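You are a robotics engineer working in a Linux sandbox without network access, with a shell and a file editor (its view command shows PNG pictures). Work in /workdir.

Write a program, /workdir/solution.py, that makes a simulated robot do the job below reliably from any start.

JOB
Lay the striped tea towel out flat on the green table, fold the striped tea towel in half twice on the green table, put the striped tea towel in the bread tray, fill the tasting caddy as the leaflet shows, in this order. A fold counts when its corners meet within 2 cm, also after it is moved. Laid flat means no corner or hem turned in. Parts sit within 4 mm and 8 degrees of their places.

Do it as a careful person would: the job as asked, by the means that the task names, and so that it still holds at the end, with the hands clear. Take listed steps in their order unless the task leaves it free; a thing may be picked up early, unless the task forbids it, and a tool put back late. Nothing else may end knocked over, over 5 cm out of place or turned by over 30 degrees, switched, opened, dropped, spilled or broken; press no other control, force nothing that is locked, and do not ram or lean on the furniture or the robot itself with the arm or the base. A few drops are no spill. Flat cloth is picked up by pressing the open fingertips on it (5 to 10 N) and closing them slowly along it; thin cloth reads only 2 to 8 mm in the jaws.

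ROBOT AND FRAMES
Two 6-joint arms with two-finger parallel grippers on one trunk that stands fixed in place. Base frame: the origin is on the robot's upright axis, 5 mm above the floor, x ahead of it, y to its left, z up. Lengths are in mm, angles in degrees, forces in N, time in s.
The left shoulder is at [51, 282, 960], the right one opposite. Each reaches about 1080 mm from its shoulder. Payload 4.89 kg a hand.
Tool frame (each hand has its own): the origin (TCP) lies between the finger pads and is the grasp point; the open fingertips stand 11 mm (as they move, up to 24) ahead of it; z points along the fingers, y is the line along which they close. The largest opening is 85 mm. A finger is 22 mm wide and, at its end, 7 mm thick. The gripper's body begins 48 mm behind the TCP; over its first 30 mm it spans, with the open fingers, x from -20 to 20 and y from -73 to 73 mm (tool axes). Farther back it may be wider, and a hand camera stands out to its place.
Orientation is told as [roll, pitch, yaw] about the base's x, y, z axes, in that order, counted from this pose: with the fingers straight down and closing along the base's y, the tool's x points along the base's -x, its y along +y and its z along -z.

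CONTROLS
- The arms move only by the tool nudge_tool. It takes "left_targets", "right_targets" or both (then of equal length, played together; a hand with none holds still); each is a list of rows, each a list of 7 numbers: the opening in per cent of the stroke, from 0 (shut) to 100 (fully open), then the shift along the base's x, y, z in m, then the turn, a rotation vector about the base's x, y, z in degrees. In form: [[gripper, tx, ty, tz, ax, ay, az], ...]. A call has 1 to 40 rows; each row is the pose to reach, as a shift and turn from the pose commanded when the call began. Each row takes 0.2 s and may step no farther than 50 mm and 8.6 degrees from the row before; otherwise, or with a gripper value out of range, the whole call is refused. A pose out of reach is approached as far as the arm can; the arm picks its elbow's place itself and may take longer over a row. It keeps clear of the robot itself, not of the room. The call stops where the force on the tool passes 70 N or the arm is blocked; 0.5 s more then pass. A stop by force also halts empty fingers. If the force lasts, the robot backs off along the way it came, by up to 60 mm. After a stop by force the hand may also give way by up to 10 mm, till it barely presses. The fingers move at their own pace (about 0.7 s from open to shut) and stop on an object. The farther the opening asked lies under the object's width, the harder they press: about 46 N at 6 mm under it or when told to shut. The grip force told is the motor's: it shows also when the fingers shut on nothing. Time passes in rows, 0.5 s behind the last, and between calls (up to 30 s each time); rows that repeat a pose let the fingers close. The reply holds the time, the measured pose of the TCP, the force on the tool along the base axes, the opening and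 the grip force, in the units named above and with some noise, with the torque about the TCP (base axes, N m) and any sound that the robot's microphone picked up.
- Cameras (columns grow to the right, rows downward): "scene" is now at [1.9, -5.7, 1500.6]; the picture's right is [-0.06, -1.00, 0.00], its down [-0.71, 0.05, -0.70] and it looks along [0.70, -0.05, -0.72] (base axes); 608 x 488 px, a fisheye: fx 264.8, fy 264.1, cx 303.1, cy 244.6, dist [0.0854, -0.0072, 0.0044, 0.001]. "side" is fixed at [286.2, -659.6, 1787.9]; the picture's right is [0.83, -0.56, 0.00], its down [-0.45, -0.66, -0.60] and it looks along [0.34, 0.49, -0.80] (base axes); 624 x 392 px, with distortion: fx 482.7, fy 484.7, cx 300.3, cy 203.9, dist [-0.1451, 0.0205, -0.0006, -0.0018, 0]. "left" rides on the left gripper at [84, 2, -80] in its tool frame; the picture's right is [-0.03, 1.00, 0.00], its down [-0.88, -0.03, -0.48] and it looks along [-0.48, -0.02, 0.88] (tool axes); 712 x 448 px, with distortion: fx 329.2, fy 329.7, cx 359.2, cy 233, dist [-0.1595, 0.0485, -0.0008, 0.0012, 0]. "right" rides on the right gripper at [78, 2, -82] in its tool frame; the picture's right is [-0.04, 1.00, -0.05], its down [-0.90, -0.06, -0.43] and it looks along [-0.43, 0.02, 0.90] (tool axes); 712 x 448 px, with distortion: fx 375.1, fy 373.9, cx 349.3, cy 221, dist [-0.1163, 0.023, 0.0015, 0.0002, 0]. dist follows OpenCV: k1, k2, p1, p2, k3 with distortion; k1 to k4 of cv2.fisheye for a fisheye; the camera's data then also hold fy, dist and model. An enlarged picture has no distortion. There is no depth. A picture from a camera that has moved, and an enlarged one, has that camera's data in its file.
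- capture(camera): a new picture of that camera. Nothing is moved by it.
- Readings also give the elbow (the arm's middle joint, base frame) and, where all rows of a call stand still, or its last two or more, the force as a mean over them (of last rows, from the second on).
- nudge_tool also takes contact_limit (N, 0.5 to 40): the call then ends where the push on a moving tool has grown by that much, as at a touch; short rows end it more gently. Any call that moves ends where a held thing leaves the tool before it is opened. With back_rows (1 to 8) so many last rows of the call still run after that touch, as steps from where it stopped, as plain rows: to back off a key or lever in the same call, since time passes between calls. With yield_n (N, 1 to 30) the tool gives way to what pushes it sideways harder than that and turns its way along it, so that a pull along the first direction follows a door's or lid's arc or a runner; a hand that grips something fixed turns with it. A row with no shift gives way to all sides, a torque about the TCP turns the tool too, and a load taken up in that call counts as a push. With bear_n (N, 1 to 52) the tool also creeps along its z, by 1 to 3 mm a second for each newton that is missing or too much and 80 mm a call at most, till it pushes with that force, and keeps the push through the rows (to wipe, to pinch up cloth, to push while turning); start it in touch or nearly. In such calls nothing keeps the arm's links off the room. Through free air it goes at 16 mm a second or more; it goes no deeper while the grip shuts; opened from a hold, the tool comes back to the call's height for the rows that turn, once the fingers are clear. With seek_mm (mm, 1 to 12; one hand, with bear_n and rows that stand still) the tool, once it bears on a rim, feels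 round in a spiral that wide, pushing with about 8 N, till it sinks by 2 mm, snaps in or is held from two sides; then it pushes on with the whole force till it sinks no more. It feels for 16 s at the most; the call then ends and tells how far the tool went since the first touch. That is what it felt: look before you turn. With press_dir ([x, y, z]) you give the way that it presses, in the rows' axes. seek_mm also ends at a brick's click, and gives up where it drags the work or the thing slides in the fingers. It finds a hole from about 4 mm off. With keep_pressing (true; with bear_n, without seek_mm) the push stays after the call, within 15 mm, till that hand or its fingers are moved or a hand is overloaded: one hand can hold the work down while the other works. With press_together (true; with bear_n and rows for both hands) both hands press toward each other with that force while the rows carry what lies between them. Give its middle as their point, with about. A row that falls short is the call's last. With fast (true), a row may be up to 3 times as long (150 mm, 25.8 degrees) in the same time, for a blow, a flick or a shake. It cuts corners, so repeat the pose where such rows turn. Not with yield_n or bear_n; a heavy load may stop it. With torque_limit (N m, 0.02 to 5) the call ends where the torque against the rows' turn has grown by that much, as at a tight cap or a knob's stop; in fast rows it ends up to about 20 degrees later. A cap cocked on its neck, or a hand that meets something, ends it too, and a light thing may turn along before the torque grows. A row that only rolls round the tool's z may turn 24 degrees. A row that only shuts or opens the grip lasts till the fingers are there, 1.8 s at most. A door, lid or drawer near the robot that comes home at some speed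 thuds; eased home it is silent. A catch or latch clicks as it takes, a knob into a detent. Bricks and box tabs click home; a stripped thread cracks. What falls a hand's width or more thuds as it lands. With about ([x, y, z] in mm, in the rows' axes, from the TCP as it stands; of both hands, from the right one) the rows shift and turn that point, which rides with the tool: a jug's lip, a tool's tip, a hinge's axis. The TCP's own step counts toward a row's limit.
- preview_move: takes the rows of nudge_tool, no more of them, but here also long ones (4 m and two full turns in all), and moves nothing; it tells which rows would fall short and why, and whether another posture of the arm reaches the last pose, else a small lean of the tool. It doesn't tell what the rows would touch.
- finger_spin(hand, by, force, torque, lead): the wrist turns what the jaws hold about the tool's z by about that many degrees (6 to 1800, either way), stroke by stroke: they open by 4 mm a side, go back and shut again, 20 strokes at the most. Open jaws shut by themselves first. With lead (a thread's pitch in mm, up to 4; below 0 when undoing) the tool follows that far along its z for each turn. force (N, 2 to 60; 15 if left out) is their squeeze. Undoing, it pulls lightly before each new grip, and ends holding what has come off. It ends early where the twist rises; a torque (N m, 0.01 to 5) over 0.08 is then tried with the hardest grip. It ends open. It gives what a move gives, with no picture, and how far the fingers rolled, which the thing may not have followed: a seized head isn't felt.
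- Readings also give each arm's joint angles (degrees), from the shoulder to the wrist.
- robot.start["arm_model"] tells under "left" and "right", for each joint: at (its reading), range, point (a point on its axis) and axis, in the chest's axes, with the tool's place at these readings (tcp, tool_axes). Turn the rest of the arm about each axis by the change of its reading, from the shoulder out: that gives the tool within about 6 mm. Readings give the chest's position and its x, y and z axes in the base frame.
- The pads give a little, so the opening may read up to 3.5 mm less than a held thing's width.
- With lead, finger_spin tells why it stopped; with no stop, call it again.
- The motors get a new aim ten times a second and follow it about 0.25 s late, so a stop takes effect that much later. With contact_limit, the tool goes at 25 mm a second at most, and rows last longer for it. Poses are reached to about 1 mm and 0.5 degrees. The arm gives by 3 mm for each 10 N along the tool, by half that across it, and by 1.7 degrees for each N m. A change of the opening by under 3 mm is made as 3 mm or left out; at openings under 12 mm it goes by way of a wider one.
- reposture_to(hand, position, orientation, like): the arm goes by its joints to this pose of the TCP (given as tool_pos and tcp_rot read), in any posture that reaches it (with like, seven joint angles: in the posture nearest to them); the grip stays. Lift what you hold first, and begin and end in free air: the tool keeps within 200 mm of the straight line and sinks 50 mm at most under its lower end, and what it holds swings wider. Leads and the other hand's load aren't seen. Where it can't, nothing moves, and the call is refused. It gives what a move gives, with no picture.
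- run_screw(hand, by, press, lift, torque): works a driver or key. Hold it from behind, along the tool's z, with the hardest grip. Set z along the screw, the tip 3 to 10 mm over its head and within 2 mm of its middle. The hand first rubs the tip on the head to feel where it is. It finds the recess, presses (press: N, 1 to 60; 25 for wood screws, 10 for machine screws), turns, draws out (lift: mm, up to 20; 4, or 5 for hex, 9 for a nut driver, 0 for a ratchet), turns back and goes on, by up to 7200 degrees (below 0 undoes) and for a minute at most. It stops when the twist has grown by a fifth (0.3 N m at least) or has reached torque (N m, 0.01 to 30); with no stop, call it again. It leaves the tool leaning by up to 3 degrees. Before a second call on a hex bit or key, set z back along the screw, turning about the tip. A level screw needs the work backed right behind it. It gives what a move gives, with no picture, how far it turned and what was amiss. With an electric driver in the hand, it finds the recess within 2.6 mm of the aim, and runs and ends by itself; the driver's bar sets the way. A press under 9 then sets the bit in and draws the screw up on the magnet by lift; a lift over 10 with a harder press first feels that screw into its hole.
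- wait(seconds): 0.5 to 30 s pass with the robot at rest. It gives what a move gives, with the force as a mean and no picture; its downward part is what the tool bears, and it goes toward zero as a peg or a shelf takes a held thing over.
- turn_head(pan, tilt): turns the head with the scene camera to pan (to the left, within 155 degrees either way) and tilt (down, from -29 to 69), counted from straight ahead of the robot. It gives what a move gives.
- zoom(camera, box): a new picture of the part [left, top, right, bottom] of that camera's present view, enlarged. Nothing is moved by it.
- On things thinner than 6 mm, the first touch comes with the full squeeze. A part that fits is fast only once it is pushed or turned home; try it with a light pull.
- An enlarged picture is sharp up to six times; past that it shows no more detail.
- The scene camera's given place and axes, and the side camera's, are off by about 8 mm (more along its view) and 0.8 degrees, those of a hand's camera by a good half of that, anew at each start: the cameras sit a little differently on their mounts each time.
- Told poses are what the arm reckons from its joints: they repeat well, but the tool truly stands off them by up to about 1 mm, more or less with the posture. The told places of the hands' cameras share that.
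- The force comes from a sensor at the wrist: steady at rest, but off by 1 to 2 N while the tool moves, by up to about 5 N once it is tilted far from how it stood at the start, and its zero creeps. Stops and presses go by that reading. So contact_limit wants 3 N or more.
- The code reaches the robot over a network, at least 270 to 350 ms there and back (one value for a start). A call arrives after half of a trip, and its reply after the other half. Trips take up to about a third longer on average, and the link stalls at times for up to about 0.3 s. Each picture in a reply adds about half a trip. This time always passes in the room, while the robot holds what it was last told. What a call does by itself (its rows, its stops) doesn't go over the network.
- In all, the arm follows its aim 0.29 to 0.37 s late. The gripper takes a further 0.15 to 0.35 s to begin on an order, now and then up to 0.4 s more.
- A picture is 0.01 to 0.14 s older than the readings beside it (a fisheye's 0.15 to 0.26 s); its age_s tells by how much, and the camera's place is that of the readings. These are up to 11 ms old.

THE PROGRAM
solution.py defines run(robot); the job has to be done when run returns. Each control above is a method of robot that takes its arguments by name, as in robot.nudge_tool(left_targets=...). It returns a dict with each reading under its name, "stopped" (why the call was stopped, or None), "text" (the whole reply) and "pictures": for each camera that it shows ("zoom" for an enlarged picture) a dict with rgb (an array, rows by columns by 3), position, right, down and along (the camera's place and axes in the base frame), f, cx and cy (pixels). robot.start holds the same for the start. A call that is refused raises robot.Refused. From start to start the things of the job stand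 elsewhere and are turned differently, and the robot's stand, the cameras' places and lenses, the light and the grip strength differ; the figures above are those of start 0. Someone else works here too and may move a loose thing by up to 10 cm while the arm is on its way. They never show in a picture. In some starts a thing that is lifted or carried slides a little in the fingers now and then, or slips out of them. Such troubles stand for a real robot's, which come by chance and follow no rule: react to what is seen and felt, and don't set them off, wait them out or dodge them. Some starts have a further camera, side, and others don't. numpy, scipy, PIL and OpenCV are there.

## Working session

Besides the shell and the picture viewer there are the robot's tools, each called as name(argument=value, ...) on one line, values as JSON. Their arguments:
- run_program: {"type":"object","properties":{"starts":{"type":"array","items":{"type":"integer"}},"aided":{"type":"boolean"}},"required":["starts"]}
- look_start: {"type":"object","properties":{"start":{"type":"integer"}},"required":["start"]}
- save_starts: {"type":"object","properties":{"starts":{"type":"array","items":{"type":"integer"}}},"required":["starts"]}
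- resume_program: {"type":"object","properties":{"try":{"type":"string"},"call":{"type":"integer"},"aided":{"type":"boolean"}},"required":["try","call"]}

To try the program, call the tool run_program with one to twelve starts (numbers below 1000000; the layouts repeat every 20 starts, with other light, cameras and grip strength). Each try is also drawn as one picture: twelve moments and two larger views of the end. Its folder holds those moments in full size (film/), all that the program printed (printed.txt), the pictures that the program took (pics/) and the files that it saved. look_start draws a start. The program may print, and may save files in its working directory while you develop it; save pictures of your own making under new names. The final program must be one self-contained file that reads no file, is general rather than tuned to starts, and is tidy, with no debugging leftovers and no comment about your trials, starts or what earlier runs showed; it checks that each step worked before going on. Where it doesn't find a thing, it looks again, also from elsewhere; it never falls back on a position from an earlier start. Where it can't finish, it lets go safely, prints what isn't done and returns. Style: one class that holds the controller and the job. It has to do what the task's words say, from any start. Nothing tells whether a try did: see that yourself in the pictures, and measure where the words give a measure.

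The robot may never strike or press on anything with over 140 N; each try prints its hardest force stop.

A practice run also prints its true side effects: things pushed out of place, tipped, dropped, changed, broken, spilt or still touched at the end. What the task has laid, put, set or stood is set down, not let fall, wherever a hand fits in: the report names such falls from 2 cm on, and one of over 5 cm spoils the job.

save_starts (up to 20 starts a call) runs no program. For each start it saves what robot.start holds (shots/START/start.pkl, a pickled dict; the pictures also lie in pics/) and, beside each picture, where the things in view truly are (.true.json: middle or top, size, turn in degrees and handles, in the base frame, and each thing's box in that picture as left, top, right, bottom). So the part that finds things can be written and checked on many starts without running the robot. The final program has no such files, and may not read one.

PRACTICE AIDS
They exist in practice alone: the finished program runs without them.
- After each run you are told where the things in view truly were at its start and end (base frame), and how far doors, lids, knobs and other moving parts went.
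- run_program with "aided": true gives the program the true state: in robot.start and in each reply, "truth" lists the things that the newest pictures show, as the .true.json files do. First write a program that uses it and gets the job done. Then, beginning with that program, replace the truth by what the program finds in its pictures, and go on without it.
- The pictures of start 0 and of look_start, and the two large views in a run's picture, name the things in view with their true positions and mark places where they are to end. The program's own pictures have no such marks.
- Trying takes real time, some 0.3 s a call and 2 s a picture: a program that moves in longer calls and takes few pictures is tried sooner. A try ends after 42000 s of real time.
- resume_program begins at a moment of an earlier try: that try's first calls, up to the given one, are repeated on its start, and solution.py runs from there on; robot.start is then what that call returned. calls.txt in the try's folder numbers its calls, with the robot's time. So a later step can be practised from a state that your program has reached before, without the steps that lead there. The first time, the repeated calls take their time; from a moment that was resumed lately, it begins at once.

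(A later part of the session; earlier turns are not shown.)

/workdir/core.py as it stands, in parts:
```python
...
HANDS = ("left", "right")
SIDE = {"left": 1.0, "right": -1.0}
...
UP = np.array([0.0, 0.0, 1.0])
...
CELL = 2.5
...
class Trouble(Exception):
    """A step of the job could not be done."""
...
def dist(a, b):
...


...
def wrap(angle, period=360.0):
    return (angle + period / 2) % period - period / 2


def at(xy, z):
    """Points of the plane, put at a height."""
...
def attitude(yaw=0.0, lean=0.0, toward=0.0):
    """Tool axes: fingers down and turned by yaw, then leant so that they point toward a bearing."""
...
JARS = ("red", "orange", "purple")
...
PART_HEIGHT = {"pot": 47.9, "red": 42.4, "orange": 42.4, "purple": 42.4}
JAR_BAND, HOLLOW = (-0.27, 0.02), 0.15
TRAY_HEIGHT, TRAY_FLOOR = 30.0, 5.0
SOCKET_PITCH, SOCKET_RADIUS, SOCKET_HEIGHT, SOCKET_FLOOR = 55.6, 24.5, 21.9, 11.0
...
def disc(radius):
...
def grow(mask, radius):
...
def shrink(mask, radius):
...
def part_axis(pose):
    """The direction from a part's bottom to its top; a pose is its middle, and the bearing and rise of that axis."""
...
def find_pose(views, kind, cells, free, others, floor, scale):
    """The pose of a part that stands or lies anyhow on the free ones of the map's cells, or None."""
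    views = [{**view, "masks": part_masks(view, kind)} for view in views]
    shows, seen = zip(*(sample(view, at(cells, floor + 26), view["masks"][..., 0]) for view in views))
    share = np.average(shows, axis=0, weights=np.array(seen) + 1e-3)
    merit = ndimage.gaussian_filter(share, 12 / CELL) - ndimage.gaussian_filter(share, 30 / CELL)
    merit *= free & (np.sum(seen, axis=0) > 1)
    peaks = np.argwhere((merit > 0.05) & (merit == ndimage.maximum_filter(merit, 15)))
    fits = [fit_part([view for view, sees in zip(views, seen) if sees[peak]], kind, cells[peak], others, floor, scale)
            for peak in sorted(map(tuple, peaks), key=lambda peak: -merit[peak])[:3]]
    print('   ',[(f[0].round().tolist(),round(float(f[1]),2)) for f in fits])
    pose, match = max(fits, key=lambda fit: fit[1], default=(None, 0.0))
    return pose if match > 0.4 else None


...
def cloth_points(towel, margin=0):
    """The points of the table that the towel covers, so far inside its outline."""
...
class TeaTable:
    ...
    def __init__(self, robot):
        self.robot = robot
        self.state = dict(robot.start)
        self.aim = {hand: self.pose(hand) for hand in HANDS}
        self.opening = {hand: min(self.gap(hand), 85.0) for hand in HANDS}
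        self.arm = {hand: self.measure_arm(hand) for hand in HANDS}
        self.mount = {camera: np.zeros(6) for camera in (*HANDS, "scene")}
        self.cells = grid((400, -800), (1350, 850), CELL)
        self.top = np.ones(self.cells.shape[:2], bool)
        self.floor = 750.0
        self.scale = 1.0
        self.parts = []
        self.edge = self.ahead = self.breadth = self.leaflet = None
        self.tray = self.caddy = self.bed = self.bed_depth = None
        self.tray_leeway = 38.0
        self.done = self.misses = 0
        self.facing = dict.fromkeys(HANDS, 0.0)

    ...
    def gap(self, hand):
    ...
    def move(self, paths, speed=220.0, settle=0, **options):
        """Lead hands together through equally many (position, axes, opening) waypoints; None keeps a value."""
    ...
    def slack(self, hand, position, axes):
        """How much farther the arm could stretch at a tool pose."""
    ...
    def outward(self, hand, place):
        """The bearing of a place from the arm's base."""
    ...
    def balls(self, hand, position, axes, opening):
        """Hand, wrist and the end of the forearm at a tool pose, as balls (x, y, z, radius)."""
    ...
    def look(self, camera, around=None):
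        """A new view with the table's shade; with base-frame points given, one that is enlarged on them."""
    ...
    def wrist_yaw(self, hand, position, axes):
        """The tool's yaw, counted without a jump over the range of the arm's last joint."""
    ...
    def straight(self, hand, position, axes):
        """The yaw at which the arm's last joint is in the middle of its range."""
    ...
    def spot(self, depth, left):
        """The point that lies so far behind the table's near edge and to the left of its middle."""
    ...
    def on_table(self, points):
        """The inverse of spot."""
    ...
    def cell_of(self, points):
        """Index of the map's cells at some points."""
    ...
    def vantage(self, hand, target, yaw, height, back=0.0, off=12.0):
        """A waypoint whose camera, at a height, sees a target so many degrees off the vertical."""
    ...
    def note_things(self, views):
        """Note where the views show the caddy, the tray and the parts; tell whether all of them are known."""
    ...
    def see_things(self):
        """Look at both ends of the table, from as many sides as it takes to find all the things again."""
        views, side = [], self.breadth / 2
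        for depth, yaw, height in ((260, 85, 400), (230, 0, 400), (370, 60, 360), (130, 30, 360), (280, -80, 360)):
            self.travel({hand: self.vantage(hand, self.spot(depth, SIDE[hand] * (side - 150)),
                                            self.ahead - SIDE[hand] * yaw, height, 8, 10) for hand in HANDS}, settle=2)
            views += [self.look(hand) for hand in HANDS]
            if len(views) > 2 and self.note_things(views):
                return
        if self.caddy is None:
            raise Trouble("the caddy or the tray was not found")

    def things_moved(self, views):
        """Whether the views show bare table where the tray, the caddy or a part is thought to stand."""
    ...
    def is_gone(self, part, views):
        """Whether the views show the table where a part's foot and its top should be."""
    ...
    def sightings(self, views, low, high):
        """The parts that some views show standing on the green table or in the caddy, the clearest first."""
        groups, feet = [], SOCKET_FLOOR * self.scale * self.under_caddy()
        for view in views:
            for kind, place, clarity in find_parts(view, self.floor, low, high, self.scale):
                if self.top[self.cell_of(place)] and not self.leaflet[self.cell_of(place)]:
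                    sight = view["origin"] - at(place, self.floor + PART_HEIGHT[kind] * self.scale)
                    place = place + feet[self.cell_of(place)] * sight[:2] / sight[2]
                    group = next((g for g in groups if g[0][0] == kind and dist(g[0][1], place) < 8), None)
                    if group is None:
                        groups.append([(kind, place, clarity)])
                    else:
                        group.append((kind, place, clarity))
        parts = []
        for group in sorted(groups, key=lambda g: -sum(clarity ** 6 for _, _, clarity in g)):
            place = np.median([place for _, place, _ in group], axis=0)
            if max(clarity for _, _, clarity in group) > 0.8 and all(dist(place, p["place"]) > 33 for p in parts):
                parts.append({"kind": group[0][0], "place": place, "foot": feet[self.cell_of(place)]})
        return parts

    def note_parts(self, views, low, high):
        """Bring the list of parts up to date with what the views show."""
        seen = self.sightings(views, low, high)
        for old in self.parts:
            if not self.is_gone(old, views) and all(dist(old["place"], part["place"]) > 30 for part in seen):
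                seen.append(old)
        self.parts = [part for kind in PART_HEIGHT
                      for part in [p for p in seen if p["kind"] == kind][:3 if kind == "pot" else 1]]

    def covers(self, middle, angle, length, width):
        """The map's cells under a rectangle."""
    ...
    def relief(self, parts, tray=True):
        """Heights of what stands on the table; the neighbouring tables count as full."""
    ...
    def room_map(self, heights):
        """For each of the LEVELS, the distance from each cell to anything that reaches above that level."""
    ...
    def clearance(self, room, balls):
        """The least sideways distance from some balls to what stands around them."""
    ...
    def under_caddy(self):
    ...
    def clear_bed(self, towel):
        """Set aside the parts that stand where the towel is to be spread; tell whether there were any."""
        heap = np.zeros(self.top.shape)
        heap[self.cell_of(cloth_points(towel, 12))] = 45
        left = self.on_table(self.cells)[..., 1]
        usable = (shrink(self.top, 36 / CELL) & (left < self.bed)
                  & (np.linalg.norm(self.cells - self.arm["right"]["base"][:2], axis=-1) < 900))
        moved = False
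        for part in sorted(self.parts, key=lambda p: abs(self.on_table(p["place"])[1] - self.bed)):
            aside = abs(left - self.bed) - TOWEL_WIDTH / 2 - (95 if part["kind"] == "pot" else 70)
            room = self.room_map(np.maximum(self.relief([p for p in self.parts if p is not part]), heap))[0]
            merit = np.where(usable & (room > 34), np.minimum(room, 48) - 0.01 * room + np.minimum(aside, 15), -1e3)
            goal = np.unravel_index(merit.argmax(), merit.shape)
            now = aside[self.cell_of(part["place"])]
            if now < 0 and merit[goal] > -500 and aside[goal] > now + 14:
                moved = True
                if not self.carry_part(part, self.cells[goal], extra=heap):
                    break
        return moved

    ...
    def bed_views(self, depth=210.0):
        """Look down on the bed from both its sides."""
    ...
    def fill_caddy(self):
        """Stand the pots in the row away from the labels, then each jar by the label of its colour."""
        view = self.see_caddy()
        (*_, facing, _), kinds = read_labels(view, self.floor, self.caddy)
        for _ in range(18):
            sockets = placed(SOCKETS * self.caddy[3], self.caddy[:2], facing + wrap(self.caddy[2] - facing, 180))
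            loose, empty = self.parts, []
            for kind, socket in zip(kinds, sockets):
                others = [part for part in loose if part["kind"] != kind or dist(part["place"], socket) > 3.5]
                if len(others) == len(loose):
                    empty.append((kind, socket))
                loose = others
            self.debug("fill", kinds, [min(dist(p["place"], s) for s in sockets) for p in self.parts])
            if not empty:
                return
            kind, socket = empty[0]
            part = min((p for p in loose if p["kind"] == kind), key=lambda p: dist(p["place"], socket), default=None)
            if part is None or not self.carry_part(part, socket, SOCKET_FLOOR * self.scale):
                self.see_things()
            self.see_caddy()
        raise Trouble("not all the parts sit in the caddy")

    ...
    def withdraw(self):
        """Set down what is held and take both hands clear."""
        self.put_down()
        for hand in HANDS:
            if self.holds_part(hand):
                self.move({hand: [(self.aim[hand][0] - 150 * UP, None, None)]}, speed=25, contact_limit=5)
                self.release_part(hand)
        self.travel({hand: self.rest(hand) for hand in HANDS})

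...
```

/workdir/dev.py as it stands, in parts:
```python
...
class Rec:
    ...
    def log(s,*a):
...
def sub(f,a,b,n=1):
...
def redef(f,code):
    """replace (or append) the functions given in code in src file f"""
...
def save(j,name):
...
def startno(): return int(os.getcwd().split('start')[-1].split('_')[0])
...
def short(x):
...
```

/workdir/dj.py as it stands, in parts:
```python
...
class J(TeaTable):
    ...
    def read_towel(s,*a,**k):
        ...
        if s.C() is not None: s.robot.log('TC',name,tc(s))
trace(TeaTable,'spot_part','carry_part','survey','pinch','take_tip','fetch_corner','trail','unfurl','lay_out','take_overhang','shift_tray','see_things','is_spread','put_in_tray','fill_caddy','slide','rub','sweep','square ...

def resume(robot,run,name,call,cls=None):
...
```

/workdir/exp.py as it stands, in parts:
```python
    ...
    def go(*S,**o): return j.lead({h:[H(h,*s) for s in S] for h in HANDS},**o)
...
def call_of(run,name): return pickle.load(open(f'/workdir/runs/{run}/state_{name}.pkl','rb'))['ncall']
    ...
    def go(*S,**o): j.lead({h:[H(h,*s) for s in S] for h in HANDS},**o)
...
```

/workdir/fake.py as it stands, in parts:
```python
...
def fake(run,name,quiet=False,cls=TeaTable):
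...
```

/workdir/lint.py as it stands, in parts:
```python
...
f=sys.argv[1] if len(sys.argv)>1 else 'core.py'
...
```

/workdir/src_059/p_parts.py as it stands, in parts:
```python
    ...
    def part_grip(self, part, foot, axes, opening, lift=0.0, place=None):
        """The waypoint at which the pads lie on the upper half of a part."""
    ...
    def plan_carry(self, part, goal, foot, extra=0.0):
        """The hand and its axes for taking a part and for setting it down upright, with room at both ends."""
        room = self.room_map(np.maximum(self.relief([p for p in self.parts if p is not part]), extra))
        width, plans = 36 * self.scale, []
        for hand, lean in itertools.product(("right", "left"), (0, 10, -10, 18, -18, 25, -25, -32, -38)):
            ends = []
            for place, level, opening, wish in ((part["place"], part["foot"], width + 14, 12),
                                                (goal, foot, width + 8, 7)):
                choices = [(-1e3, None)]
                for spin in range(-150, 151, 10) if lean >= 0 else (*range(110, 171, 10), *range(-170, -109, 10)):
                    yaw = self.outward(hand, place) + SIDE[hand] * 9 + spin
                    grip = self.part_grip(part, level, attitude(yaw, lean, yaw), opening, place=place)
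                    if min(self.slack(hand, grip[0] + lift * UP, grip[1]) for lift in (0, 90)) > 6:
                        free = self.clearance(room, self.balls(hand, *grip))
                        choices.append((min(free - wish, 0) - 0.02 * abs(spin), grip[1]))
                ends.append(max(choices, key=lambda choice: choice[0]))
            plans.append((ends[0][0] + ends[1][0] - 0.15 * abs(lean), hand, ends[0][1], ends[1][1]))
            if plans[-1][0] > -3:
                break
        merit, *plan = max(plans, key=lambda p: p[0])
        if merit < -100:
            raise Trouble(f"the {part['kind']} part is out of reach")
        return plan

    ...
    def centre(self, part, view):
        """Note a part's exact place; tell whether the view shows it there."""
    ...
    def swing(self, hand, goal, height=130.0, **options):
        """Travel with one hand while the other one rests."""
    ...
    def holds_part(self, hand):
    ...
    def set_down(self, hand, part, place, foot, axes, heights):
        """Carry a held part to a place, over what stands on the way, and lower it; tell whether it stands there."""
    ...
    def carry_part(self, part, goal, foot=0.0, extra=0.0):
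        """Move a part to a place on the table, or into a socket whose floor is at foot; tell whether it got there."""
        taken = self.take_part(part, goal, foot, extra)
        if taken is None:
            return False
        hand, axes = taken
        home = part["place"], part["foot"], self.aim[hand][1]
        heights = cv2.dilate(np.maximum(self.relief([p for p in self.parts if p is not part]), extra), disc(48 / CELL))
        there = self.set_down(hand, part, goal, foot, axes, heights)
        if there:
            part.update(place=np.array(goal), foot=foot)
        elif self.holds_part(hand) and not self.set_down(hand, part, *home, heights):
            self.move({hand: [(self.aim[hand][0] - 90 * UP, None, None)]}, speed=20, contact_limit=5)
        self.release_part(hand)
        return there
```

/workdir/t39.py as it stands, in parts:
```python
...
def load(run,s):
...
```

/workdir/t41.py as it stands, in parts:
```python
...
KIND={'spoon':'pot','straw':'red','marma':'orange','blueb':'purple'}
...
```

```bash
cd /workdir && cat > e.py <<'E'
from dev import *
sub('c','''    print('   ',[(f[0].round().tolist(),round(float(f[1]),2)) for f in fits])
''','')
sub('c','return pose if match > 0.4 else None','return pose if match > (0.7 if kind == "pot" else 0.42) else None')
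sub('c','JAR_BAND, HOLLOW','PART_COUNT = {"pot": 3, "red": 1, "orange": 1, "purple": 1}\nJAR_BAND, HOLLOW')
sub('m','        self.parts = []\n','        self.parts, self.fumbled = [], None\n')
sub('n','''            if len(views) > 2 and self.note_things(views):
                return
        if self.caddy is None:
            raise Trouble("the caddy or the tray was not found")
''','''            if len(views) > 2 and self.note_things(views):
                break
        if self.caddy is None:
            raise Trouble("the caddy or the tray was not found")
        self.note_fallen(views)
''')
sub('n','''"foot": feet[self.cell_of(place)]})''','''"foot": feet[self.cell_of(place)], "fallen": False})''')
redef('n','''
    def note_parts(self, views, low, high):
        """Bring the list of parts up to date with what the views show."""
        kept = [part for part in self.parts if not self.is_gone(part, views)]
        parts = [part for part in kept if part["fallen"]]
        for part in self.sightings(views, low, high) + kept:
            if all(dist(part["place"], other["place"]) > 30 for other in parts):
                parts.append(part)
        self.parts = [part for kind, count in PART_COUNT.items() for part in [p for p in parts if p["kind"] == kind][:count]]
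''')
redef('p','''
    def others(self, part):
        return [other for other in self.parts if other is not part]

    def look_at(self, part, yaw, height, back, off):
        """Look at a part with the nearer hand, from a side that is counted from the arm's direction."""
        hand = "right" if self.on_table(part["place"])[1] < 100 else "left"
        self.swing(hand, self.vantage(hand, part["place"], self.outward(hand, part["place"]) + yaw, height, back, off),
                   settle=1)
        return self.look(hand)

    def spot_part(self, part, view):
        """Search a view for a part around its place and note where it stands; tell whether it was found."""
        found = [p for p in self.sightings([view], part["place"] - 175, part["place"] + 175)
                 if p["kind"] == part["kind"] and all(dist(p["place"], other["place"]) > 25 for other in self.others(part))]
        if found:
            part.update(found[0])
            self.centre(part, view)
        return bool(found)

    def take_part(self, part, goal, foot, extra):
        """Find a part anew and grip it; tell the hand and its axes for setting it down, or None."""
        if not any(self.spot_part(part, self.look_at(part, *side, 5, 12)) for side in ((0, 270), (50, 340), (-50, 380))):
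            return None
        opening = 36 * self.scale + 14
        hand, axes, end_axes = self.plan_carry(part, goal, foot, extra)
        if (self.swing(hand, self.part_grip(part, part["foot"], axes, opening, 42), settle=1)
                and self.centre(part, self.look(hand))
                and self.grasp(hand, self.part_grip(part, part["foot"], axes, opening)[0], 36 * self.scale)):
            return hand, end_axes
        return None

    def grasp(self, hand, position, width):
        """Lower the open fingers round a part and close them; where that fails, rise again. Tell whether it held."""
        opening = self.opening[hand]
        if self.move({hand: [(position + up * UP, None, None) for up in (30, 0)]}, speed=50, contact_limit=6):
            self.move({hand: [(None, None, 36 * self.scale - 7)]}, settle=2)
            if abs(self.gap(hand) - width) < 4.5 and self.state[hand + "_gripper_force"] > 5:
                return True
            self.move({hand: [(None, None, opening)]})
        self.move({hand: [(position + 70 * UP, None, None)]})
        return False

    def release_part(self, hand):
        self.move({hand: [(None, None, max(36 * self.scale, self.gap(hand)) + 8)]}, settle=1)
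        self.move({hand: [(self.aim[hand][0] + 60 * UP, None, None)]}, speed=120)

    def carry_part(self, part, goal, foot=0.0, extra=0.0):
        """Move a part to a place on the table, or into a socket whose floor is at foot; tell whether it got there."""
        self.fumbled = part["kind"]
        taken = self.take_part(part, goal, foot, extra)
        if taken is None:
            return False
        hand, axes = taken
        home = part["place"], part["foot"], self.aim[hand][1]
        heights = cv2.dilate(np.maximum(self.relief(self.others(part)), extra), disc(48 / CELL))
        there = self.set_down(hand, part, goal, foot, axes, heights)
        if there:
            self.fumbled = None
            part.update(place=np.array(goal), foot=foot)
        elif self.holds_part(hand) and not self.set_down(hand, part, *home, heights):
            self.move({hand: [(self.aim[hand][0] - 90 * UP, None, None)]}, speed=20, contact_limit=5)
        self.release_part(hand)
        return there
''')
open('src/p_parts.py','a').write('''
    # ------------------------------------------------------------ parts that have fallen over

    def locate(self, part, views, region):
        """Search a region for a part in any pose; note its place and whether it has fallen, and tell its pose or None."""
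        free = region & self.top & ~grow((self.leaflet > 0) | self.covers(*self.tray), 15 / CELL)
        places = [other["place"] for other in self.others(part)]
        for place in places:
            free &= np.linalg.norm(self.cells - place, axis=-1) > 28
        pose = find_pose(views, part["kind"], self.cells, free, places, self.floor, self.scale)
        if pose is not None:
            part.update(place=pose[:2], fallen=pose[4] < 65,
                        foot=SOCKET_FLOOR * self.scale * self.under_caddy()[self.cell_of(pose)])
        return pose

    def inspect(self, part):
        """Look at a part from three sides; tell its pose if it is there and has fallen."""
        views = [self.look_at(part, yaw, 280, 0, 30) for yaw in (-90, 0, 90)]
        pose = self.locate(part, views, np.linalg.norm(self.cells - part["place"], axis=-1) < (120 if part["fallen"] else 45))
        if pose is None and part["fallen"]:
            self.parts = self.others(part)
        return pose if part["fallen"] else None

    def note_fallen(self, views):
        """Search the views for missing parts, and make sure that those of a kind that was fumbled are upright."""
        for kind, count in PART_COUNT.items():
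            for _ in range(count - sum(part["kind"] == kind for part in self.parts)):
                part = {"kind": kind}
                if self.locate(part, views, self.top) is not None:
                    self.parts.append(part)
        for part in self.parts:
            if part["kind"] == self.fumbled and not part["fallen"]:
                self.inspect(part)
        self.fumbled = None

    def plan_righting(self, part, pose, extra):
        """The hand, the width and the two waypoints with which to bring a fallen part to a free place.

        Given room, leaning fingers take it by its wall and tip it upright. Otherwise they take it by its wall or
        by its ends and lay it crosswise to the arm, where both its ends can be seen.
        """
        room = self.room_map(np.maximum(self.relief(self.others(part)), extra))
        merit = np.minimum(room[0], 120) - 0.1 * np.linalg.norm(self.cells - self.spot(170, self.bed), axis=-1)
        goal = self.cells[np.unravel_index((merit + 1e3 * shrink(self.top, 70 / CELL)).argmax(), merit.shape)]
        axis, length, plans = part_axis(pose), PART_HEIGHT[part["kind"]] * self.scale, []
        ways = [(quarter, lean, 0, spin) for quarter in range(0, 4, 1 if abs(pose[4]) < 30 else 2)
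                for lean in (0, 12, 25, -12, -25, -38) for spin in ((0,) if quarter % 2 else (90, -90))]
        if pose[4] < -65 or abs(pose[4]) < 15 and abs(wrap(pose[3] - self.ahead, 180)) > 50:
            ways += [(2, 30, 90, spin) for spin in (90, -90, 130, -130)]
        for hand, (quarter, lean, tip, spin) in itertools.product(HANDS, ways):
            yaw = (pose[3] if pose[4] > -65 else self.ahead + 90) + 90 * quarter
            width, end_yaw = length if quarter % 2 else 36 * self.scale, self.outward(hand, goal) + spin
            axes, end_axes = attitude(yaw, lean, yaw), attitude(end_yaw, lean - tip, end_yaw)
            offset, change = 6 * UP + (6 * axis if tip else 0) - 10 * axes[:, 2], end_axes @ axes.T
            height = abs(change[2] @ axis) * length / 2 + np.linalg.norm(change[:2] @ axis) * 18 * self.scale
            ends = (pose[:3] + offset, axes), (at(goal, self.floor + height) + change @ offset, end_axes)
            if all(self.slack(hand, position + 90 * UP, tool) > 6
                   and abs(self.wrist_yaw(hand, position, tool) - self.straight(hand, position, tool)) < 165
                   for position, tool in ends):
                free = min(self.clearance(room, self.balls(hand, *end, width + 16)) for end in ends)
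                plans.append((min(free, 10) + tip / 8 - 0.15 * abs(lean) - 3 * (quarter % 2) - SIDE[hand], hand, width, *ends))
        if not plans:
            raise Trouble(f"the {part['kind']} part has rolled out of reach")
        return max(plans, key=lambda plan: plan[0])[1:]

    def stand_up(self, part, extra=0.0):
        """Stand a fallen part upright at a free place."""
        for _ in range(4):
            pose = self.inspect(part)
            if pose is None:
                return
            hand, width, (position, axes), (goal, end_axes) = self.plan_righting(part, pose, extra)
            if self.swing(hand, (position + 50 * UP, axes, width + 16), settle=1) and self.grasp(hand, position, width):
                if self.swing(hand, (goal + 18 * UP, end_axes, None), 110, speed=140, settle=2) and self.holds_part(hand):
                    part["place"] = goal[:2]
                self.lower_part(hand)

    def lower_part(self, hand):
        """Lower a held part till it touches, and let it go."""
        if self.holds_part(hand):
            self.move({hand: [(at(self.aim[hand][0], self.floor + 15), None, None)]}, speed=15, contact_limit=5)
        self.release_part(hand)
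''')
sub('p','''        elif self.holds_part(hand) and not self.set_down(hand, part, *home, heights):
            self.move({hand: [(self.aim[hand][0] - 90 * UP, None, None)]}, speed=20, contact_limit=5)
        self.release_part(hand)
''','''        if there or self.holds_part(hand) and self.set_down(hand, part, *home, heights):
            self.release_part(hand)
        else:
            self.lower_part(hand)
''')
sub('p','self.relief([p for p in self.parts if p is not part])','self.relief(self.others(part))')
sub('r','self.relief([p for p in self.parts if p is not part])','self.relief(self.others(part))')
sub('s','''                self.move({hand: [(self.aim[hand][0] - 150 * UP, None, None)]}, speed=25, contact_limit=5)
                self.release_part(hand)
''','''                self.lower_part(hand)
''')
sub('r','''        moved = False
        for part in sorted''','''        moved = False
        if self.stand_up(heap):
            return True
        for part in sorted''')
sub('s','''            if not empty:
                return
''','''            if not empty:
                return
''')
sub('s','''if part is None or not self.carry_part''','''if self.stand_up() or part is None or not self.carry_part''')
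sub('s','''others = [part for part in loose if part["kind"] != kind or dist(part["place"], socket) > 3.5]''','''others = [p for p in loose if p["kind"] != kind or p["fallen"] or dist(p["place"], socket) > 3.5]''')
redef('p','''
    def stand_up(self, extra=0.0):
        """If a part has fallen over, stand it upright at a free place; tell whether there was one."""
        part = next((part for part in self.parts if part["fallen"]), None)
        for _ in range(4 if part else 0):
            pose = self.inspect(part)
            if pose is None:
                break
            hand, width, (position, axes), (goal, end_axes) = self.plan_righting(part, pose, extra)
            if self.swing(hand, (position + 50 * UP, axes, width + 16), settle=1) and self.grasp(hand, position, width):
                if self.swing(hand, (goal + 18 * UP, end_axes, None), 110, speed=140, settle=2) and self.holds_part(hand):
                    part["place"] = goal[:2]
                self.lower_part(hand)
        return part is not None
''')
E
python3 e.py; python3 lint.py | grep -v "unused local"; sed -i "s/trace(TeaTable,'spot_part',/trace(TeaTable,'inspect','locate','plan_righting','grasp',/" dj.py; cat > solution.py <<'E'
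import sys; sys.path.insert(0,"/workdir")
from exp import *
def run(robot):
    run=f'060_start{startno()}'
    r,j=resume(robot,run,'fallen',call_of(run,'fallen'))
    for p in j.parts: p['fallen']=False
    missing=[k for k in JARS if k not in [p['kind'] for p in j.parts]]
    j.see_things()
    for p in j.parts:
        if p['kind'] in missing and not p['fallen']: j.inspect(p)
    r.log('NOTE',short(j.parts))
    towel=j.read_towel(j.bed_views())
    heap=np.zeros(j.top.shape); heap[j.cell_of(cloth_points(towel,12))]=45
    save(j,'seen')
    for k in range(3):
        if not j.stand_up(heap): break
    r.log('NOTE',short(j.parts)); save(j,'end')
E
python3 - <<'E'
from fake import *
from t41 import KIND
for d in sorted(glob.glob('runs/060*')):
    F=pickle.load(open(d+'/fallen.pkl','rb')); j=fake(d[5:],'fallen',True)
    P=[]
    for t,V in F['fine']:
        part={'kind':KIND[t['name'][:5]]}; pose=j.locate(part,V,j.top); j.parts.append(part); P.append((part,pose))
    for part,pose in P:
        if not part['fallen']: continue
        t0=time.time(); h,w,a,b=j.plan_righting(part,pose,0.); room=j.room_map(j.relief(j.others(part)))
        print(d[-2:],part['kind'],pose.round(),h,round(w),[(e[0].round().tolist(),round(np.degrees(np.arccos(-e[1][2,2]))),round(j.wrist_yaw(h,*e)),round(j.clearance(room,j.balls(h,*e,w+16)))) for e in(a,b)],round(time.time()-t0,1))
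E
```

```text
unused globals {'run'}
missing set() unused {'work', '__init__'}
long [1195, 1237]
81 red [ 838. -305.  768.  153.  -25.] right 34 [([836.0, -304.0, 783.0], 12, 153, 16), ([736.0, 64.0, 775.0], 12, 125, 199)] 0.1
82 orange [ 819. -136.  758.  -60.   -7.] right 45 [([819.0, -136.0, 774.0], 0, 30, 10), ([740.0, 2.0, 779.0], 0, 32, 78)] 0.2
82 purple [ 857. -232.  781.  -53.   22.] right 39 [([857.0, -232.0, 797.0], 0, -53, 31), ([740.0, 2.0, 783.0], 0, 122, 122)] 0.1
82 pot [ 859. -107.  762.  113.    3.] right 51 [([859.0, -107.0, 778.0], 0, 23, 25), ([740.0, 2.0, 778.0], 0, 32, 86)] 0.2
84 red [ 697. -303.  759.  -53.   -8.] right 39 [([699.0, -304.0, 775.0], 12, -53, 2), ([736.0, -36.0, 779.0], 12, 119, 106)] 0.1
84 orange [ 737. -210.  760.  -56.   -5.] right 39 [([743.0, -220.0, 774.0], 30, 124, 3), ([731.0, -25.0, 776.0], 60, 119, 109)] 0.2
84 pot [ 767. -326.  779.  -85.  -16.] right 39 [([767.0, -326.0, 795.0], 0, -85, 15), ([738.0, -38.0, 782.0], 0, 119, 104)] 0.1
85 orange [ 816. -277.  777. -179.  -22.] right 34 [([816.0, -277.0, 793.0], 0, 1, 58), ([738.0, -60.0, 782.0], 0, 118, 137)] 0.1
85 purple [ 700. -318.  761.  -61.   -1.] right 40 [([700.0, -318.0, 777.0], 0, 29, 13), ([738.0, -60.0, 776.0], 0, 28, 145)] 0.1
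86 purple [ 717. -327.  755.  -71.   -7.] right 40 [([717.0, -327.0, 771.0], 0, 19, 20), ([748.0, 32.0, 772.0], 0, 33, 133)] 0.1
88 pot [ 860. -207.  774.  -19.   24.] right 39 [([860.0, -207.0, 790.0], 0, -19, 46), ([735.0, 132.0, 778.0], 0, 129, 138)] 0.1
90 red [ 882. -281.  755.  -65.   -7.] right 35 [([886.0, -291.0, 769.0], 30, 115, -7), ([735.0, 27.0, 772.0], 60, 123, 124)] 0.2
90 orange [ 773. -300.  771.  -84.  -29.] right 35 [([773.0, -300.0, 787.0], 0, -84, 49), ([742.0, 15.0, 779.0], 0, 123, 169)] 0.1
90 pot [ 650. -244.  755.  -74.   14.] right 35 [([653.0, -255.0, 771.0], 30, 106, 14), ([734.0, 29.0, 775.0], 60, 123, 145)] 0.2
```

```bash
cd /workdir && cat > e.py <<'E'
from dev import *
redef('p','''
    def look_at(self, part, yaw, height, back, off):
        """Look at a part with the nearer hand, from a side that is counted from the arm's direction."""
        hand = self.nearer(part["place"])
        yaw += self.outward(hand, part["place"])
        self.swing(hand, self.vantage(hand, part["place"], yaw, height, back, off), settle=1)
        return self.look(hand)

    def plan_righting(self, part, pose, extra):
        """The hand, the width and the two tool poses with which to bring a fallen part to a free place.

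        Given room, leaning fingers take it by its wall and tip it upright. Otherwise they take it by its wall or
        by its ends and lay it crosswise to the arm, where both its ends can be seen.
        """
        room = self.room_map(np.maximum(self.relief(self.others(part)), extra))
        merit = np.minimum(room[0], 120) - 0.1 * np.linalg.norm(self.cells - self.spot(170, min(self.bed, 40)), axis=-1)
        goal = self.cells[np.unravel_index((merit + 1e3 * shrink(self.top, 70 / CELL)).argmax(), merit.shape)]
        outward, end_outward = (self.outward(self.nearer(place), place) for place in (pose, goal))
        axis, length, plans = part_axis(pose), PART_HEIGHT[part["kind"]] * self.scale, []
        ways = [(quarter, lean, 0, spin) for quarter in range(0, 4, 1 if abs(pose[4]) < 30 else 2)
                for lean in (0, 12, 25, -12, -25, -38) for spin in ((0,) if quarter % 2 else (90, -90))]
        if pose[4] < -65 or pose[2] < self.floor + 25 and abs(wrap(pose[3] - outward, 180)) > 50:
            ways += [(2, 30, 90, spin) for spin in (90, -90, 130, -130)]
        for hand, (quarter, lean, tip, spin) in itertools.product(HANDS, ways):
            yaw, end_yaw = (pose[3] if pose[4] > -65 else outward + 90) + 90 * quarter, end_outward + spin
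            axes, end_axes = attitude(yaw, lean, yaw), attitude(end_yaw, lean - tip, end_yaw)
            offset, change = 6 * UP + (6 * axis if tip else 0) - 10 * axes[:, 2], end_axes @ axes.T
            height = abs(change[2] @ axis) * length / 2 + np.linalg.norm(change[:2] @ axis) * 18 * self.scale
            ends = (pose[:3] + offset, axes), (at(goal, self.floor + height) + change @ offset, end_axes)
            width = length if quarter % 2 else 36 * self.scale
            if all(self.slack(hand, end[0] + 90 * UP, end[1]) > 6
                   and abs(self.wrist_yaw(hand, *end) - self.straight(hand, *end)) < 165 for end in ends):
                free = min(10, *(self.clearance(room, self.balls(hand, *end, width + 16)) for end in ends))
                cost = 0.1 * abs(lean) + 2 * (quarter % 2) + 0.5 * SIDE[hand] - 0.06 * tip
                plans.append((free - cost, hand, width, *ends))
        if not plans:
            raise Trouble(f"the {part['kind']} part has rolled out of reach")
        return max(plans, key=lambda plan: plan[0])[1:]
''')
sub('p','''    def look_at(self''','''    def nearer(self, place):
        return "right" if self.on_table(place)[1] < 100 else "left"

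    def look_at(self''')
E
python3 e.py; python3 lint.py | grep -v "unused local"; python3 -c "
from exp import *
for s in (81,82,83,84,85,86,88,90): print(s,call_of(f'060_start{s}','fallen'))"
```

```text
unused globals {'run'}
missing set() unused {'__init__', 'work'}
long [1198]
81 55
82 55
83 51
84 55
85 55
86 57
88 55
90 55
```

resume_program(try="060_start84", call=55, aided=true)

```text
start 84: the program ran to its end; ended at 830 s after 206 calls; force stops 0; side effects: none; picture: runs/061_start84/film.png
truly, at the start (base frame, mm): striped tea towel middle [722.0, -36.0, 762.0], its own corners [[790.0, -41.0, 754.0], [773.0, 28.0, 741.0], [632.0, -66.0, 741.0], [697.0, -7.0, 751.0]], 16% lying open; green table top [874.0, -18.0, 740.0], turned -95.0 degrees; bread tray top [799.0, 239.0, 745.0], turned -98.0 degrees; strawberry jam jar middle [664.0, -332.0, 764.0], turned 156.0 degrees; spoon pot middle [827.0, -146.0, 766.0], turned -165.0 degrees; marmalade jar middle [901.0, -408.0, 764.0], turned 133.0 degrees; spoon pot middle [664.0, -422.0, 766.0], turned -173.0 degrees; blueberry jam jar middle [925.0, -321.0, 764.0], turned 171.0 degrees; spoon pot middle [705.0, -168.0, 766.0], turned 159.0 degrees; plain mini bagel middle [596.0, -492.0, 752.0], turned -137.0 degrees; bread tray middle [799.0, 239.0, 755.0], turned -98.0 degrees; cocoa mini bagel middle [701.0, -536.0, 752.0], turned -83.0 degrees; green tea mini bagel middle [610.0, -613.0, 752.0], turned 61.0 degrees; tasting caddy middle [796.0, -338.0, 752.0], turned -96.0 degrees; plain mini bagel middle [708.0, -634.0, 752.0], turned -176.0 degrees
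truly, at the end (base frame, mm): striped tea towel middle [722.0, -36.0, 762.0], its own corners [[790.0, -41.0, 754.0], [773.0, 28.0, 741.0], [632.0, -66.0, 741.0], [697.0, -7.0, 751.0]], 16% lying open; green table top [874.0, -18.0, 740.0], turned -95.0 degrees; bread tray top [799.0, 239.0, 745.0], turned -98.0 degrees; strawberry jam jar middle [697.0, -302.0, 760.0], turned 35.0 degrees; spoon pot middle [827.0, -146.0, 766.0], turned -165.0 degrees; marmalade jar middle [881.0, -26.0, 760.0], turned 21.0 degrees; spoon pot middle [664.0, -422.0, 766.0], turned -173.0 degrees; blueberry jam jar middle [925.0, -321.0, 764.0], turned 171.0 degrees; spoon pot middle [767.0, -327.0, 779.0], turned -172.0 degrees; leaflet middle [1113.0, -179.0, 880.0], turned -80.0 degrees; bread tray middle [799.0, 239.0, 755.0], turned -98.0 degrees; tasting caddy middle [796.0, -338.0, 752.0], turned -96.0 degrees; plain mini bagel middle [596.0, -492.0, 752.0], turned -137.0 degrees; green tea mini bagel middle [610.0, -613.0, 752.0], turned 61.0 degrees; cocoa mini bagel middle [701.0, -536.0, 752.0], turned -83.0 degrees; collar middle [628.0, -709.0, 749.0], turned -174.0 degrees
```

```bash
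cd /workdir && grep -v "capture\|^TC" runs/061_start84/log.txt | cut -c1-330 | sed "s/\['view'[^]]*\]//" | head -90
```

```text
#58 nudge_tool t=159.2 real=7 L[25] [862.2, 283.7, 1048.3] [0, 8, -90] F[-0.9, 0.4, -1.2] g84.8 R[25] [803.1, -306.1, 1048.2] [0, 8, 80] F[0.6, 0.1, 0.1] g85.2 
#61 nudge_tool t=165.1 real=14 L[19] [830.2, 288.9, 1048.4] [0, 8, -5] F[-0.9, -0.3, -0.3] g84.8 R[19] [783.3, -303.2, 1048.2] [0, 8, -5] F[1.3, 1.1, 0.2] g85.2 
#64 nudge_tool t=174.9 real=27 L[16] [885.3, 283.2, 1008.2] [0, 8, -65] F[-0.6, -0.2, -0.5] g84.8 R[16] [905.3, -327.6, 1021.1] [0, -1, 55] F[-0.3, 0.5, 0.4] g85.2 
#67 nudge_tool t=185.7 real=44 L[10] [736.9, 292.6, 1008.1] [0, 8, -35] F[-0.1, -0.5, -1.3] g84.8 R[10] [686.4, -290.2, 1008.5] [0, 8, 25] F[0.7, 0.5, 0.0] g85.2 
#70 nudge_tool t=200.9 real=67 L[22] [879.2, 289.7, 1008.0] [0, 8, 75] F[0.1, -0.5, 0.1] g84.8 R[22] [835.3, -323.6, 1008.9] [0, 8, -85] F[-0.1, 0.6, -0.1] g85.2 
>> locate [{'kind': 'pot', 'place': [766.1, -326.5], 'fallen': True, 'foot': 11.96}, , 'arr'] = [766.1, -326.5, 779.1, -82.2, -12.5] cpu 3.6
>> locate [{'kind': 'red', 'place': [696.4, -302.8], 'fallen': True, 'foot': 0.0}, , 'arr'] = [696.4, -302.8, 759.3, -54.8, -5.9] cpu 3.8
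>> see_things [] = None cpu 38.8
#73 nudge_tool t=224.6 real=105 L[17] [480.0, 530.3, 1070.0] [0, 0, 0] F[0.3, -0.7, -0.4] g84.8 
#74 nudge_tool t=227.5 real=108 R[9] [735.3, -158.3, 940.2] [0, 0, -74] F[0.2, -0.1, 0.3] g85.2 
#76 nudge_tool t=232.7 real=113 R[18] [676.5, -244.3, 939.8] [0, 0, 15] F[0.6, 0.2, 0.8] g85.2 
#78 nudge_tool t=238.0 real=118 R[18] [762.8, -302.8, 939.3] [0, 0, 105] F[0.0, 0.6, 0.2] g85.2 
>> locate [{'kind': 'orange', 'place': [736.7, -210.3], 'foot': 0.0, 'fallen': True}, , 'arr'] = [736.7, -210.3, 760.3, -54.1, -6.1] cpu 0.8
>> inspect [{'kind': 'orange', 'place': [736.7, -210.3], 'foot': 0.0, 'fallen': True}] = [736.7, -210.3, 760.3, -54.1, -6.1] cpu 1.0
NOTE [{'kind': 'pot', 'place': [826.6, -145.2], 'foot': 0.0, 'fallen': False}, {'kind': 'pot', 'place': [664.1, -419.8], 'foot': 0.0, 'fallen': False}, {'kind': 'orange', 'place': [736.7, -210.3], 'foot': 0.0, 'fallen': True}, {'kind': 'purple', 'place': [923.8, -319.4], 'foot': 0.0, 'fallen': False}, {'kind': 'pot', 'place': [7
#80 nudge_tool t=244.8 real=126 L[22] [792.3, 59.1, 1048.4] [0, 0, -95] F[-0.4, -0.1, -0.7] g14.0 R[22] [765.8, -146.9, 1050.3] [0, 0, 85] F[0.6, 0.0, 0.0] g14.0 
STATE see01 call 82
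STATE seen call 82
#83 nudge_tool t=251.4 real=133 L[20] [480.2, 530.2, 1069.8] [0, 0, 0] F[0.3, 0.1, -0.5] g85.2 
#84 nudge_tool t=257.9 real=138 R[27] [720.7, -138.7, 940.2] [0, 0, -73] F[0.0, 0.3, 0.7] g85.2 
#86 nudge_tool t=263.1 real=143 R[18] [665.0, -226.2, 939.2] [0, 0, 17] F[0.4, 0.7, 0.1] g85.2 
#88 nudge_tool t=268.3 real=148 R[18] [753.0, -281.9, 939.8] [0, 0, 107] F[-0.2, 0.7, 0.4] g85.2 
>> locate [{'kind': 'orange', 'place': [737.0, -210.5], 'foot': 0.0, 'fallen': True}, , 'arr'] = [737.0, -210.5, 760.0, -55.2, -5.2] cpu 1.4
>> inspect [{'kind': 'orange', 'place': [737.0, -210.5], 'foot': 0.0, 'fallen': True}] = [737.0, -210.5, 760.0, -55.2, -5.2] cpu 1.5
>> plan_righting [{'kind': 'orange', 'place': [737.0, -210.5], 'foot': 0.0, 'fallen': True}, [737.0, -210.5, 760.0, -55.2, -5.2], 'arr'] = ['left', 39.13, [[735.8, -208.8, 775.8], 'arr'], [[879.1, -23.1, 777.6], 'arr']] cpu 0.1
#90 nudge_tool t=275.4 real=156 R[20] [480.1, -529.8, 1070.3] [0, 0, 0] F[0.9, 0.6, 0.3] g85.2 
#91 nudge_tool t=281.2 real=161 L[24] [735.6, -208.7, 825.4] [0, -12, -55] F[0.1, -0.2, 1.0] g55.2 
#92 nudge_tool t=284.2 real=163 L[6] [736.1, -208.9, 776.1] [0, -12, -55] F[-0.2, 0.1, 0.7] g55.2 {'contact_limit': 6}
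#93 nudge_tool t=286.7 real=166 L[3] [736.0, -208.9, 776.2] [0, -12, -55] F[-0.5, 0.0, 1.0] g39.2 
>> grasp ['left', [735.8, -208.8, 775.8], 39.13] = True cpu 0.0
#94 nudge_tool t=291.1 real=173 L[17] [879.4, -23.0, 795.6] [0, -12, -64] F[0.8, 0.5, 0.7] g38.8 
#95 nudge_tool t=293.9 real=177 L[14] [879.5, -23.1, 777.1] [0, -12, -64] F[-0.3, 0.3, 1.2] g38.8 {'contact_limit': 5} STOP stopped in row 10 (left hand): the force on the tool changed by as much as was asked; the 
#96 nudge_tool t=295.6 real=178 L[2] [879.6, -23.0, 777.2] [0, -12, -64] F[-0.3, 0.5, 0.5] g47.2 
#97 nudge_tool t=297.2 real=180 L[3] [879.1, -23.1, 837.2] [0, -12, -64] F[0.2, 0.2, -0.2] g47.2 
#98 nudge_tool t=302.7 real=184 L[22] [479.6, 529.6, 1070.1] [0, 0, 0] F[-0.2, -0.1, -0.4] g85.2 
#99 nudge_tool t=307.5 real=189 R[19] [816.9, 28.1, 940.0] [0, 0, -65] F[0.9, 0.6, 0.3] g85.2 
#101 nudge_tool t=312.8 real=193 R[18] [810.2, -49.6, 940.1] [0, 0, 26] F[0.7, 0.7, 0.6] g85.2 
#103 nudge_tool t=318.0 real=198 R[18] [888.1, -100.1, 939.9] [0, 0, 116] F[0.2, 0.5, -0.1] g85.2 
>> locate [{'kind': 'orange', 'place': [880.3, -23.0], 'foot': 0.0, 'fallen': True}, , 'arr'] = [880.3, -23.0, 760.5, -62.1, -8.3] cpu 0.9
>> inspect [{'kind': 'orange', 'place': [880.3, -23.0], 'foot': 0.0, 'fallen': True}] = [880.3, -23.0, 760.5, -62.1, -8.3] cpu 1.0
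>> plan_righting [{'kind': 'orange', 'place': [880.3, -23.0], 'foot': 0.0, 'fallen': True}, [880.3, -23.0, 760.5, -62.1, -8.3], 'arr'] = ['left', 39.13, [[879.3, -21.1, 776.3], 'arr'], [[879.1, -23.1, 778.7], 'arr']] cpu 0.1
#105 nudge_tool t=325.2 real=206 R[23] [480.3, -530.0, 1070.0] [0, 0, 0] F[0.6, 1.1, 0.4] g85.2 
#106 nudge_tool t=330.8 real=211 L[23] [878.9, -21.5, 826.0] [0, -12, -62] F[0.3, -0.2, 1.3] g55.2 
#107 nudge_tool t=333.9 real=214 L[6] [879.2, -21.1, 776.2] [0, -12, -62] F[0.3, -0.1, 0.5] g55.2 {'contact_limit': 6}
#108 nudge_tool t=336.9 real=217 L[3] [879.2, -21.0, 776.2] [0, -12, -62] F[0.3, 0.2, 1.0] g39.6 
>> grasp ['left', [879.3, -21.1, 776.3], 39.13] = True cpu 0.0
#109 nudge_tool t=339.7 real=221 L[9] [879.4, -23.2, 796.3] [0, -12, -64] F[0.7, 0.0, -0.1] g39.6 
#110 nudge_tool t=342.6 real=225 L[14] [879.8, -23.1, 776.2] [0, -12, -64] F[0.0, -0.4, 1.4] g39.2 {'contact_limit': 5} STOP stopped in row 10 (left hand): the force on the tool changed by as much as was asked; the 
#111 nudge_tool t=344.4 real=228 L[2] [879.3, -23.0, 776.2] [0, -12, -64] F[0.3, 0.0, 0.7] g48.0 
#112 nudge_tool t=346.1 real=229 L[3] [879.2, -23.0, 835.8] [0, -12, -64] F[0.4, 0.1, 0.3] g48.0 
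#113 nudge_tool t=351.5 real=234 L[22] [479.5, 529.9, 1070.0] [0, 0, 0] F[0.0, -0.1, 0.2] g84.8 
#114 nudge_tool t=356.4 real=238 R[19] [816.0, 28.3, 939.4] [0, 0, -64] F[0.4, 0.1, 0.5] g85.2 
#116 nudge_tool t=361.6 real=244 R[18] [810.3, -50.2, 940.3] [0, 0, 26] F[0.1, 1.1, 1.1] g85.2 
#118 nudge_tool t=366.8 real=250 R[18] [887.5, -100.0, 940.0] [0, 0, 116] F[-0.2, 0.8, 0.1] g85.2 
>> locate [{'kind': 'orange', 'place': [880.0, -25.2], 'foot': 0.0, 'fallen': True}, , 'arr'] = [880.0, -25.2, 759.6, -63.1, -9.4] cpu 0.8
>> inspect [{'kind': 'orange', 'place': [880.0, -25.2], 'foot': 0.0, 'fallen': True}] = [880.0, -25.2, 759.6, -63.1, -9.4] cpu 1.0
>> plan_righting [{'kind': 'orange', 'place': [880.0, -25.2], 'foot': 0.0, 'fallen': True}, [880.0, -25.2, 759.6, -63.1, -9.4], 'arr'] = ['left', 39.13, [[879.1, -23.3, 775.4], 'arr'], [[879.1, -23.1, 779.1], 'arr']] cpu 0.1
#120 nudge_tool t=374.1 real=258 R[23] [480.3, -530.1, 1069.8] [0, 0, 0] F[0.3, 0.8, 0.1] g85.2 
#121 nudge_tool t=379.9 real=263 L[24] [879.1, -23.3, 824.8] [0, -12, -63] F[-0.6, 0.6, 0.1] g54.8 
#122 nudge_tool t=382.9 real=266 L[6] [879.0, -23.4, 775.8] [0, -12, -63] F[0.4, 0.2, 1.3] g54.8 {'contact_limit': 6}
#123 nudge_tool t=385.5 real=269 L[3] [879.0, -23.4, 775.8] [0, -12, -63] F[0.6, 0.1, 1.2] g39.6 
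>> grasp ['left', [879.1, -23.3, 775.4], 39.13] = True cpu 0.0
#124 nudge_tool t=388.3 real=274 L[9] [879.2, -23.1, 797.1] [0, -12, -64] F[0.2, 0.3, -0.2] g39.6 
#125 nudge_tool t=391.3 real=278 L[14] [879.2, -23.1, 775.9] [0, -12, -64] F[-0.2, 0.0, 2.2] g39.6 {'contact_limit': 5} STOP stopped in row 10 (left hand): the force on the tool changed by as much as was asked; the 
#126 nudge_tool t=393.1 real=281 L[2] [879.3, -23.1, 776.0] [0, -12, -64] F[-0.1, -0.1, 1.2] g48.0 
#127 nudge_tool t=394.7 real=282 L[3] [879.2, -23.5, 835.8] [0, -12, -64] F[0.5, -0.1, 0.5] g48.0 
#128 nudge_tool t=400.2 real=287 L[22] [480.0, 529.8, 1070.4] [0, 0, 0] F[-0.7, -0.7, -0.6] g85.2 
#129 nudge_tool t=405.0 real=292 R[19] [816.3, 28.0, 939.7] [0, 0, -64] F[-0.1, 0.5, 0.5] g85.2 
#131 nudge_tool t=410.2 real=297 R[18] [810.9, -49.4, 939.6] [0, 0, 26] F[0.6, 1.2, 1.0] g85.2 
#133 nudge_tool t=415.5 real=303 R[18] [888.0, -100.5, 940.1] [0, 0, 116] F[0.4, 0.7, 0.8] g85.2 
>> locate [{'kind': 'orange', 'place': [880.3, -30.2], 'foot': 0.0, 'fallen': True}, , 'arr'] = [880.3, -30.2, 760.1, -73.3, -11.7] cpu 0.9
>> inspect [{'kind': 'orange', 'place': [880.3, -30.2], 'foot': 0.0, 'fallen': True}] = [880.3, -30.2, 760.1, -73.3, -11.7] cpu 1.0
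>> plan_righting [{'kind': 'orange', 'place': [880.3, -30.2], 'foot': 0.0, 'fallen': True}, [880.3, -30.2, 760.1, -73.3, -11.7], 'arr'] = ['left', 39.13, [[879.7, -28.2, 775.9], 'arr'], [[879.1, -23.1, 779.9], 'arr']] cpu 0.1
#135 nudge_tool t=422.6 real=311 R[23] [480.1, -529.6, 1070.0] [0, 0, 0] F[0.1, 0.7, 0.7] g85.2 
#136 nudge_tool t=428.5 real=317 L[24] [879.2, -27.6, 825.4] [0, -12, -73] F[0.7, -0.3, 0.9] g55.2 
#137 nudge_tool t=431.5 real=320 L[6] [879.6, -28.0, 775.6] [0, -12, -73] F[0.2, 0.4, 0.5] g55.2 {'contact_limit': 6}
#138 nudge_tool t=434.1 real=323 L[3] [879.6, -28.0, 775.9] [0, -12, -73] F[0.3, 0.5, 0.3] g40.0 
>> grasp ['left', [879.7, -28.2, 775.9], 39.13] = True cpu 0.0
#139 nudge_tool t=436.9 real=327 L[9] [879.2, -22.9, 797.7] [0, -12, -64] F[0.5, 0.3, 0.1] g38.4 
#140 nudge_tool t=439.9 real=331 L[15] [879.4, -22.9, 776.7] [0, -12, -64] F[-0.3, 0.7, 1.7] g38.4 {'contact_limit': 5} STOP stopped in row 11 (left hand): the force on the tool changed by as much as was asked; the 
#141 nudge_tool t=441.9 real=334 L[2] [879.5, -22.9, 776.8] [0, -12, -64] F[-0.3, 0.5, 1.1] g47.2 
#142 nudge_tool t=443.6 real=335 L[3] [879.5, -22.8, 836.6] [0, -12, -64] F[-0.1, -0.1, 0.6] g47.2 
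#143 nudge_tool t=449.1 real=340 L[22] [479.3, 529.2, 1070.0] [0, 0, 0] F[-0.5, -0.2, -0.4] g85.2 
#144 nudge_tool t=453.9 real=345 R[19] [816.6, 28.3, 939.6] [0, 0, -64] F[0.3, 1.0, 0.5] g85.2 
#146 nudge_tool t=459.1 real=350 R[18] [810.6, -49.6, 940.2] [0, 0, 26] F[0.0, 0.9, 0.0] g85.2 
#148 nudge_tool t=464.3 real=359 R[18] [887.3, -100.3, 940.4] [0, 0, 116] F[0.2, 0.6, 0.5] g85.2 
>> locate [{'kind': 'orange', 'place': [878.8, -26.9], 'foot': 0.0, 'fallen': True}, , 'arr'] = [878.8, -26.9, 760.2, -69.3, -10.2] cpu 0.9
>> inspect [{'kind': 'orange', 'place': [878.8, -26.9], 'foot': 0.0, 'fallen': True}] = [878.8, -26.9, 760.2, -69.3, -10.2] cpu 1.0
>> plan_righting [{'kind': 'orange', 'place': [878.8, -26.9], 'foot': 0.0, 'fallen': True}, [878.8, -26.9, 760.2, -69.3, -10.2], 'arr'] = ['left', 39.13, [[878.1, -24.9, 776.0], 'arr'], [[879.1, -23.1, 779.4], 'arr']] cpu 0.1
#150 nudge_tool t=471.6 real=367 R[23] [479.7, -529.7, 1070.0] [0, 0, 0] F[0.5, 0.9, 0.5] g85.2 
```

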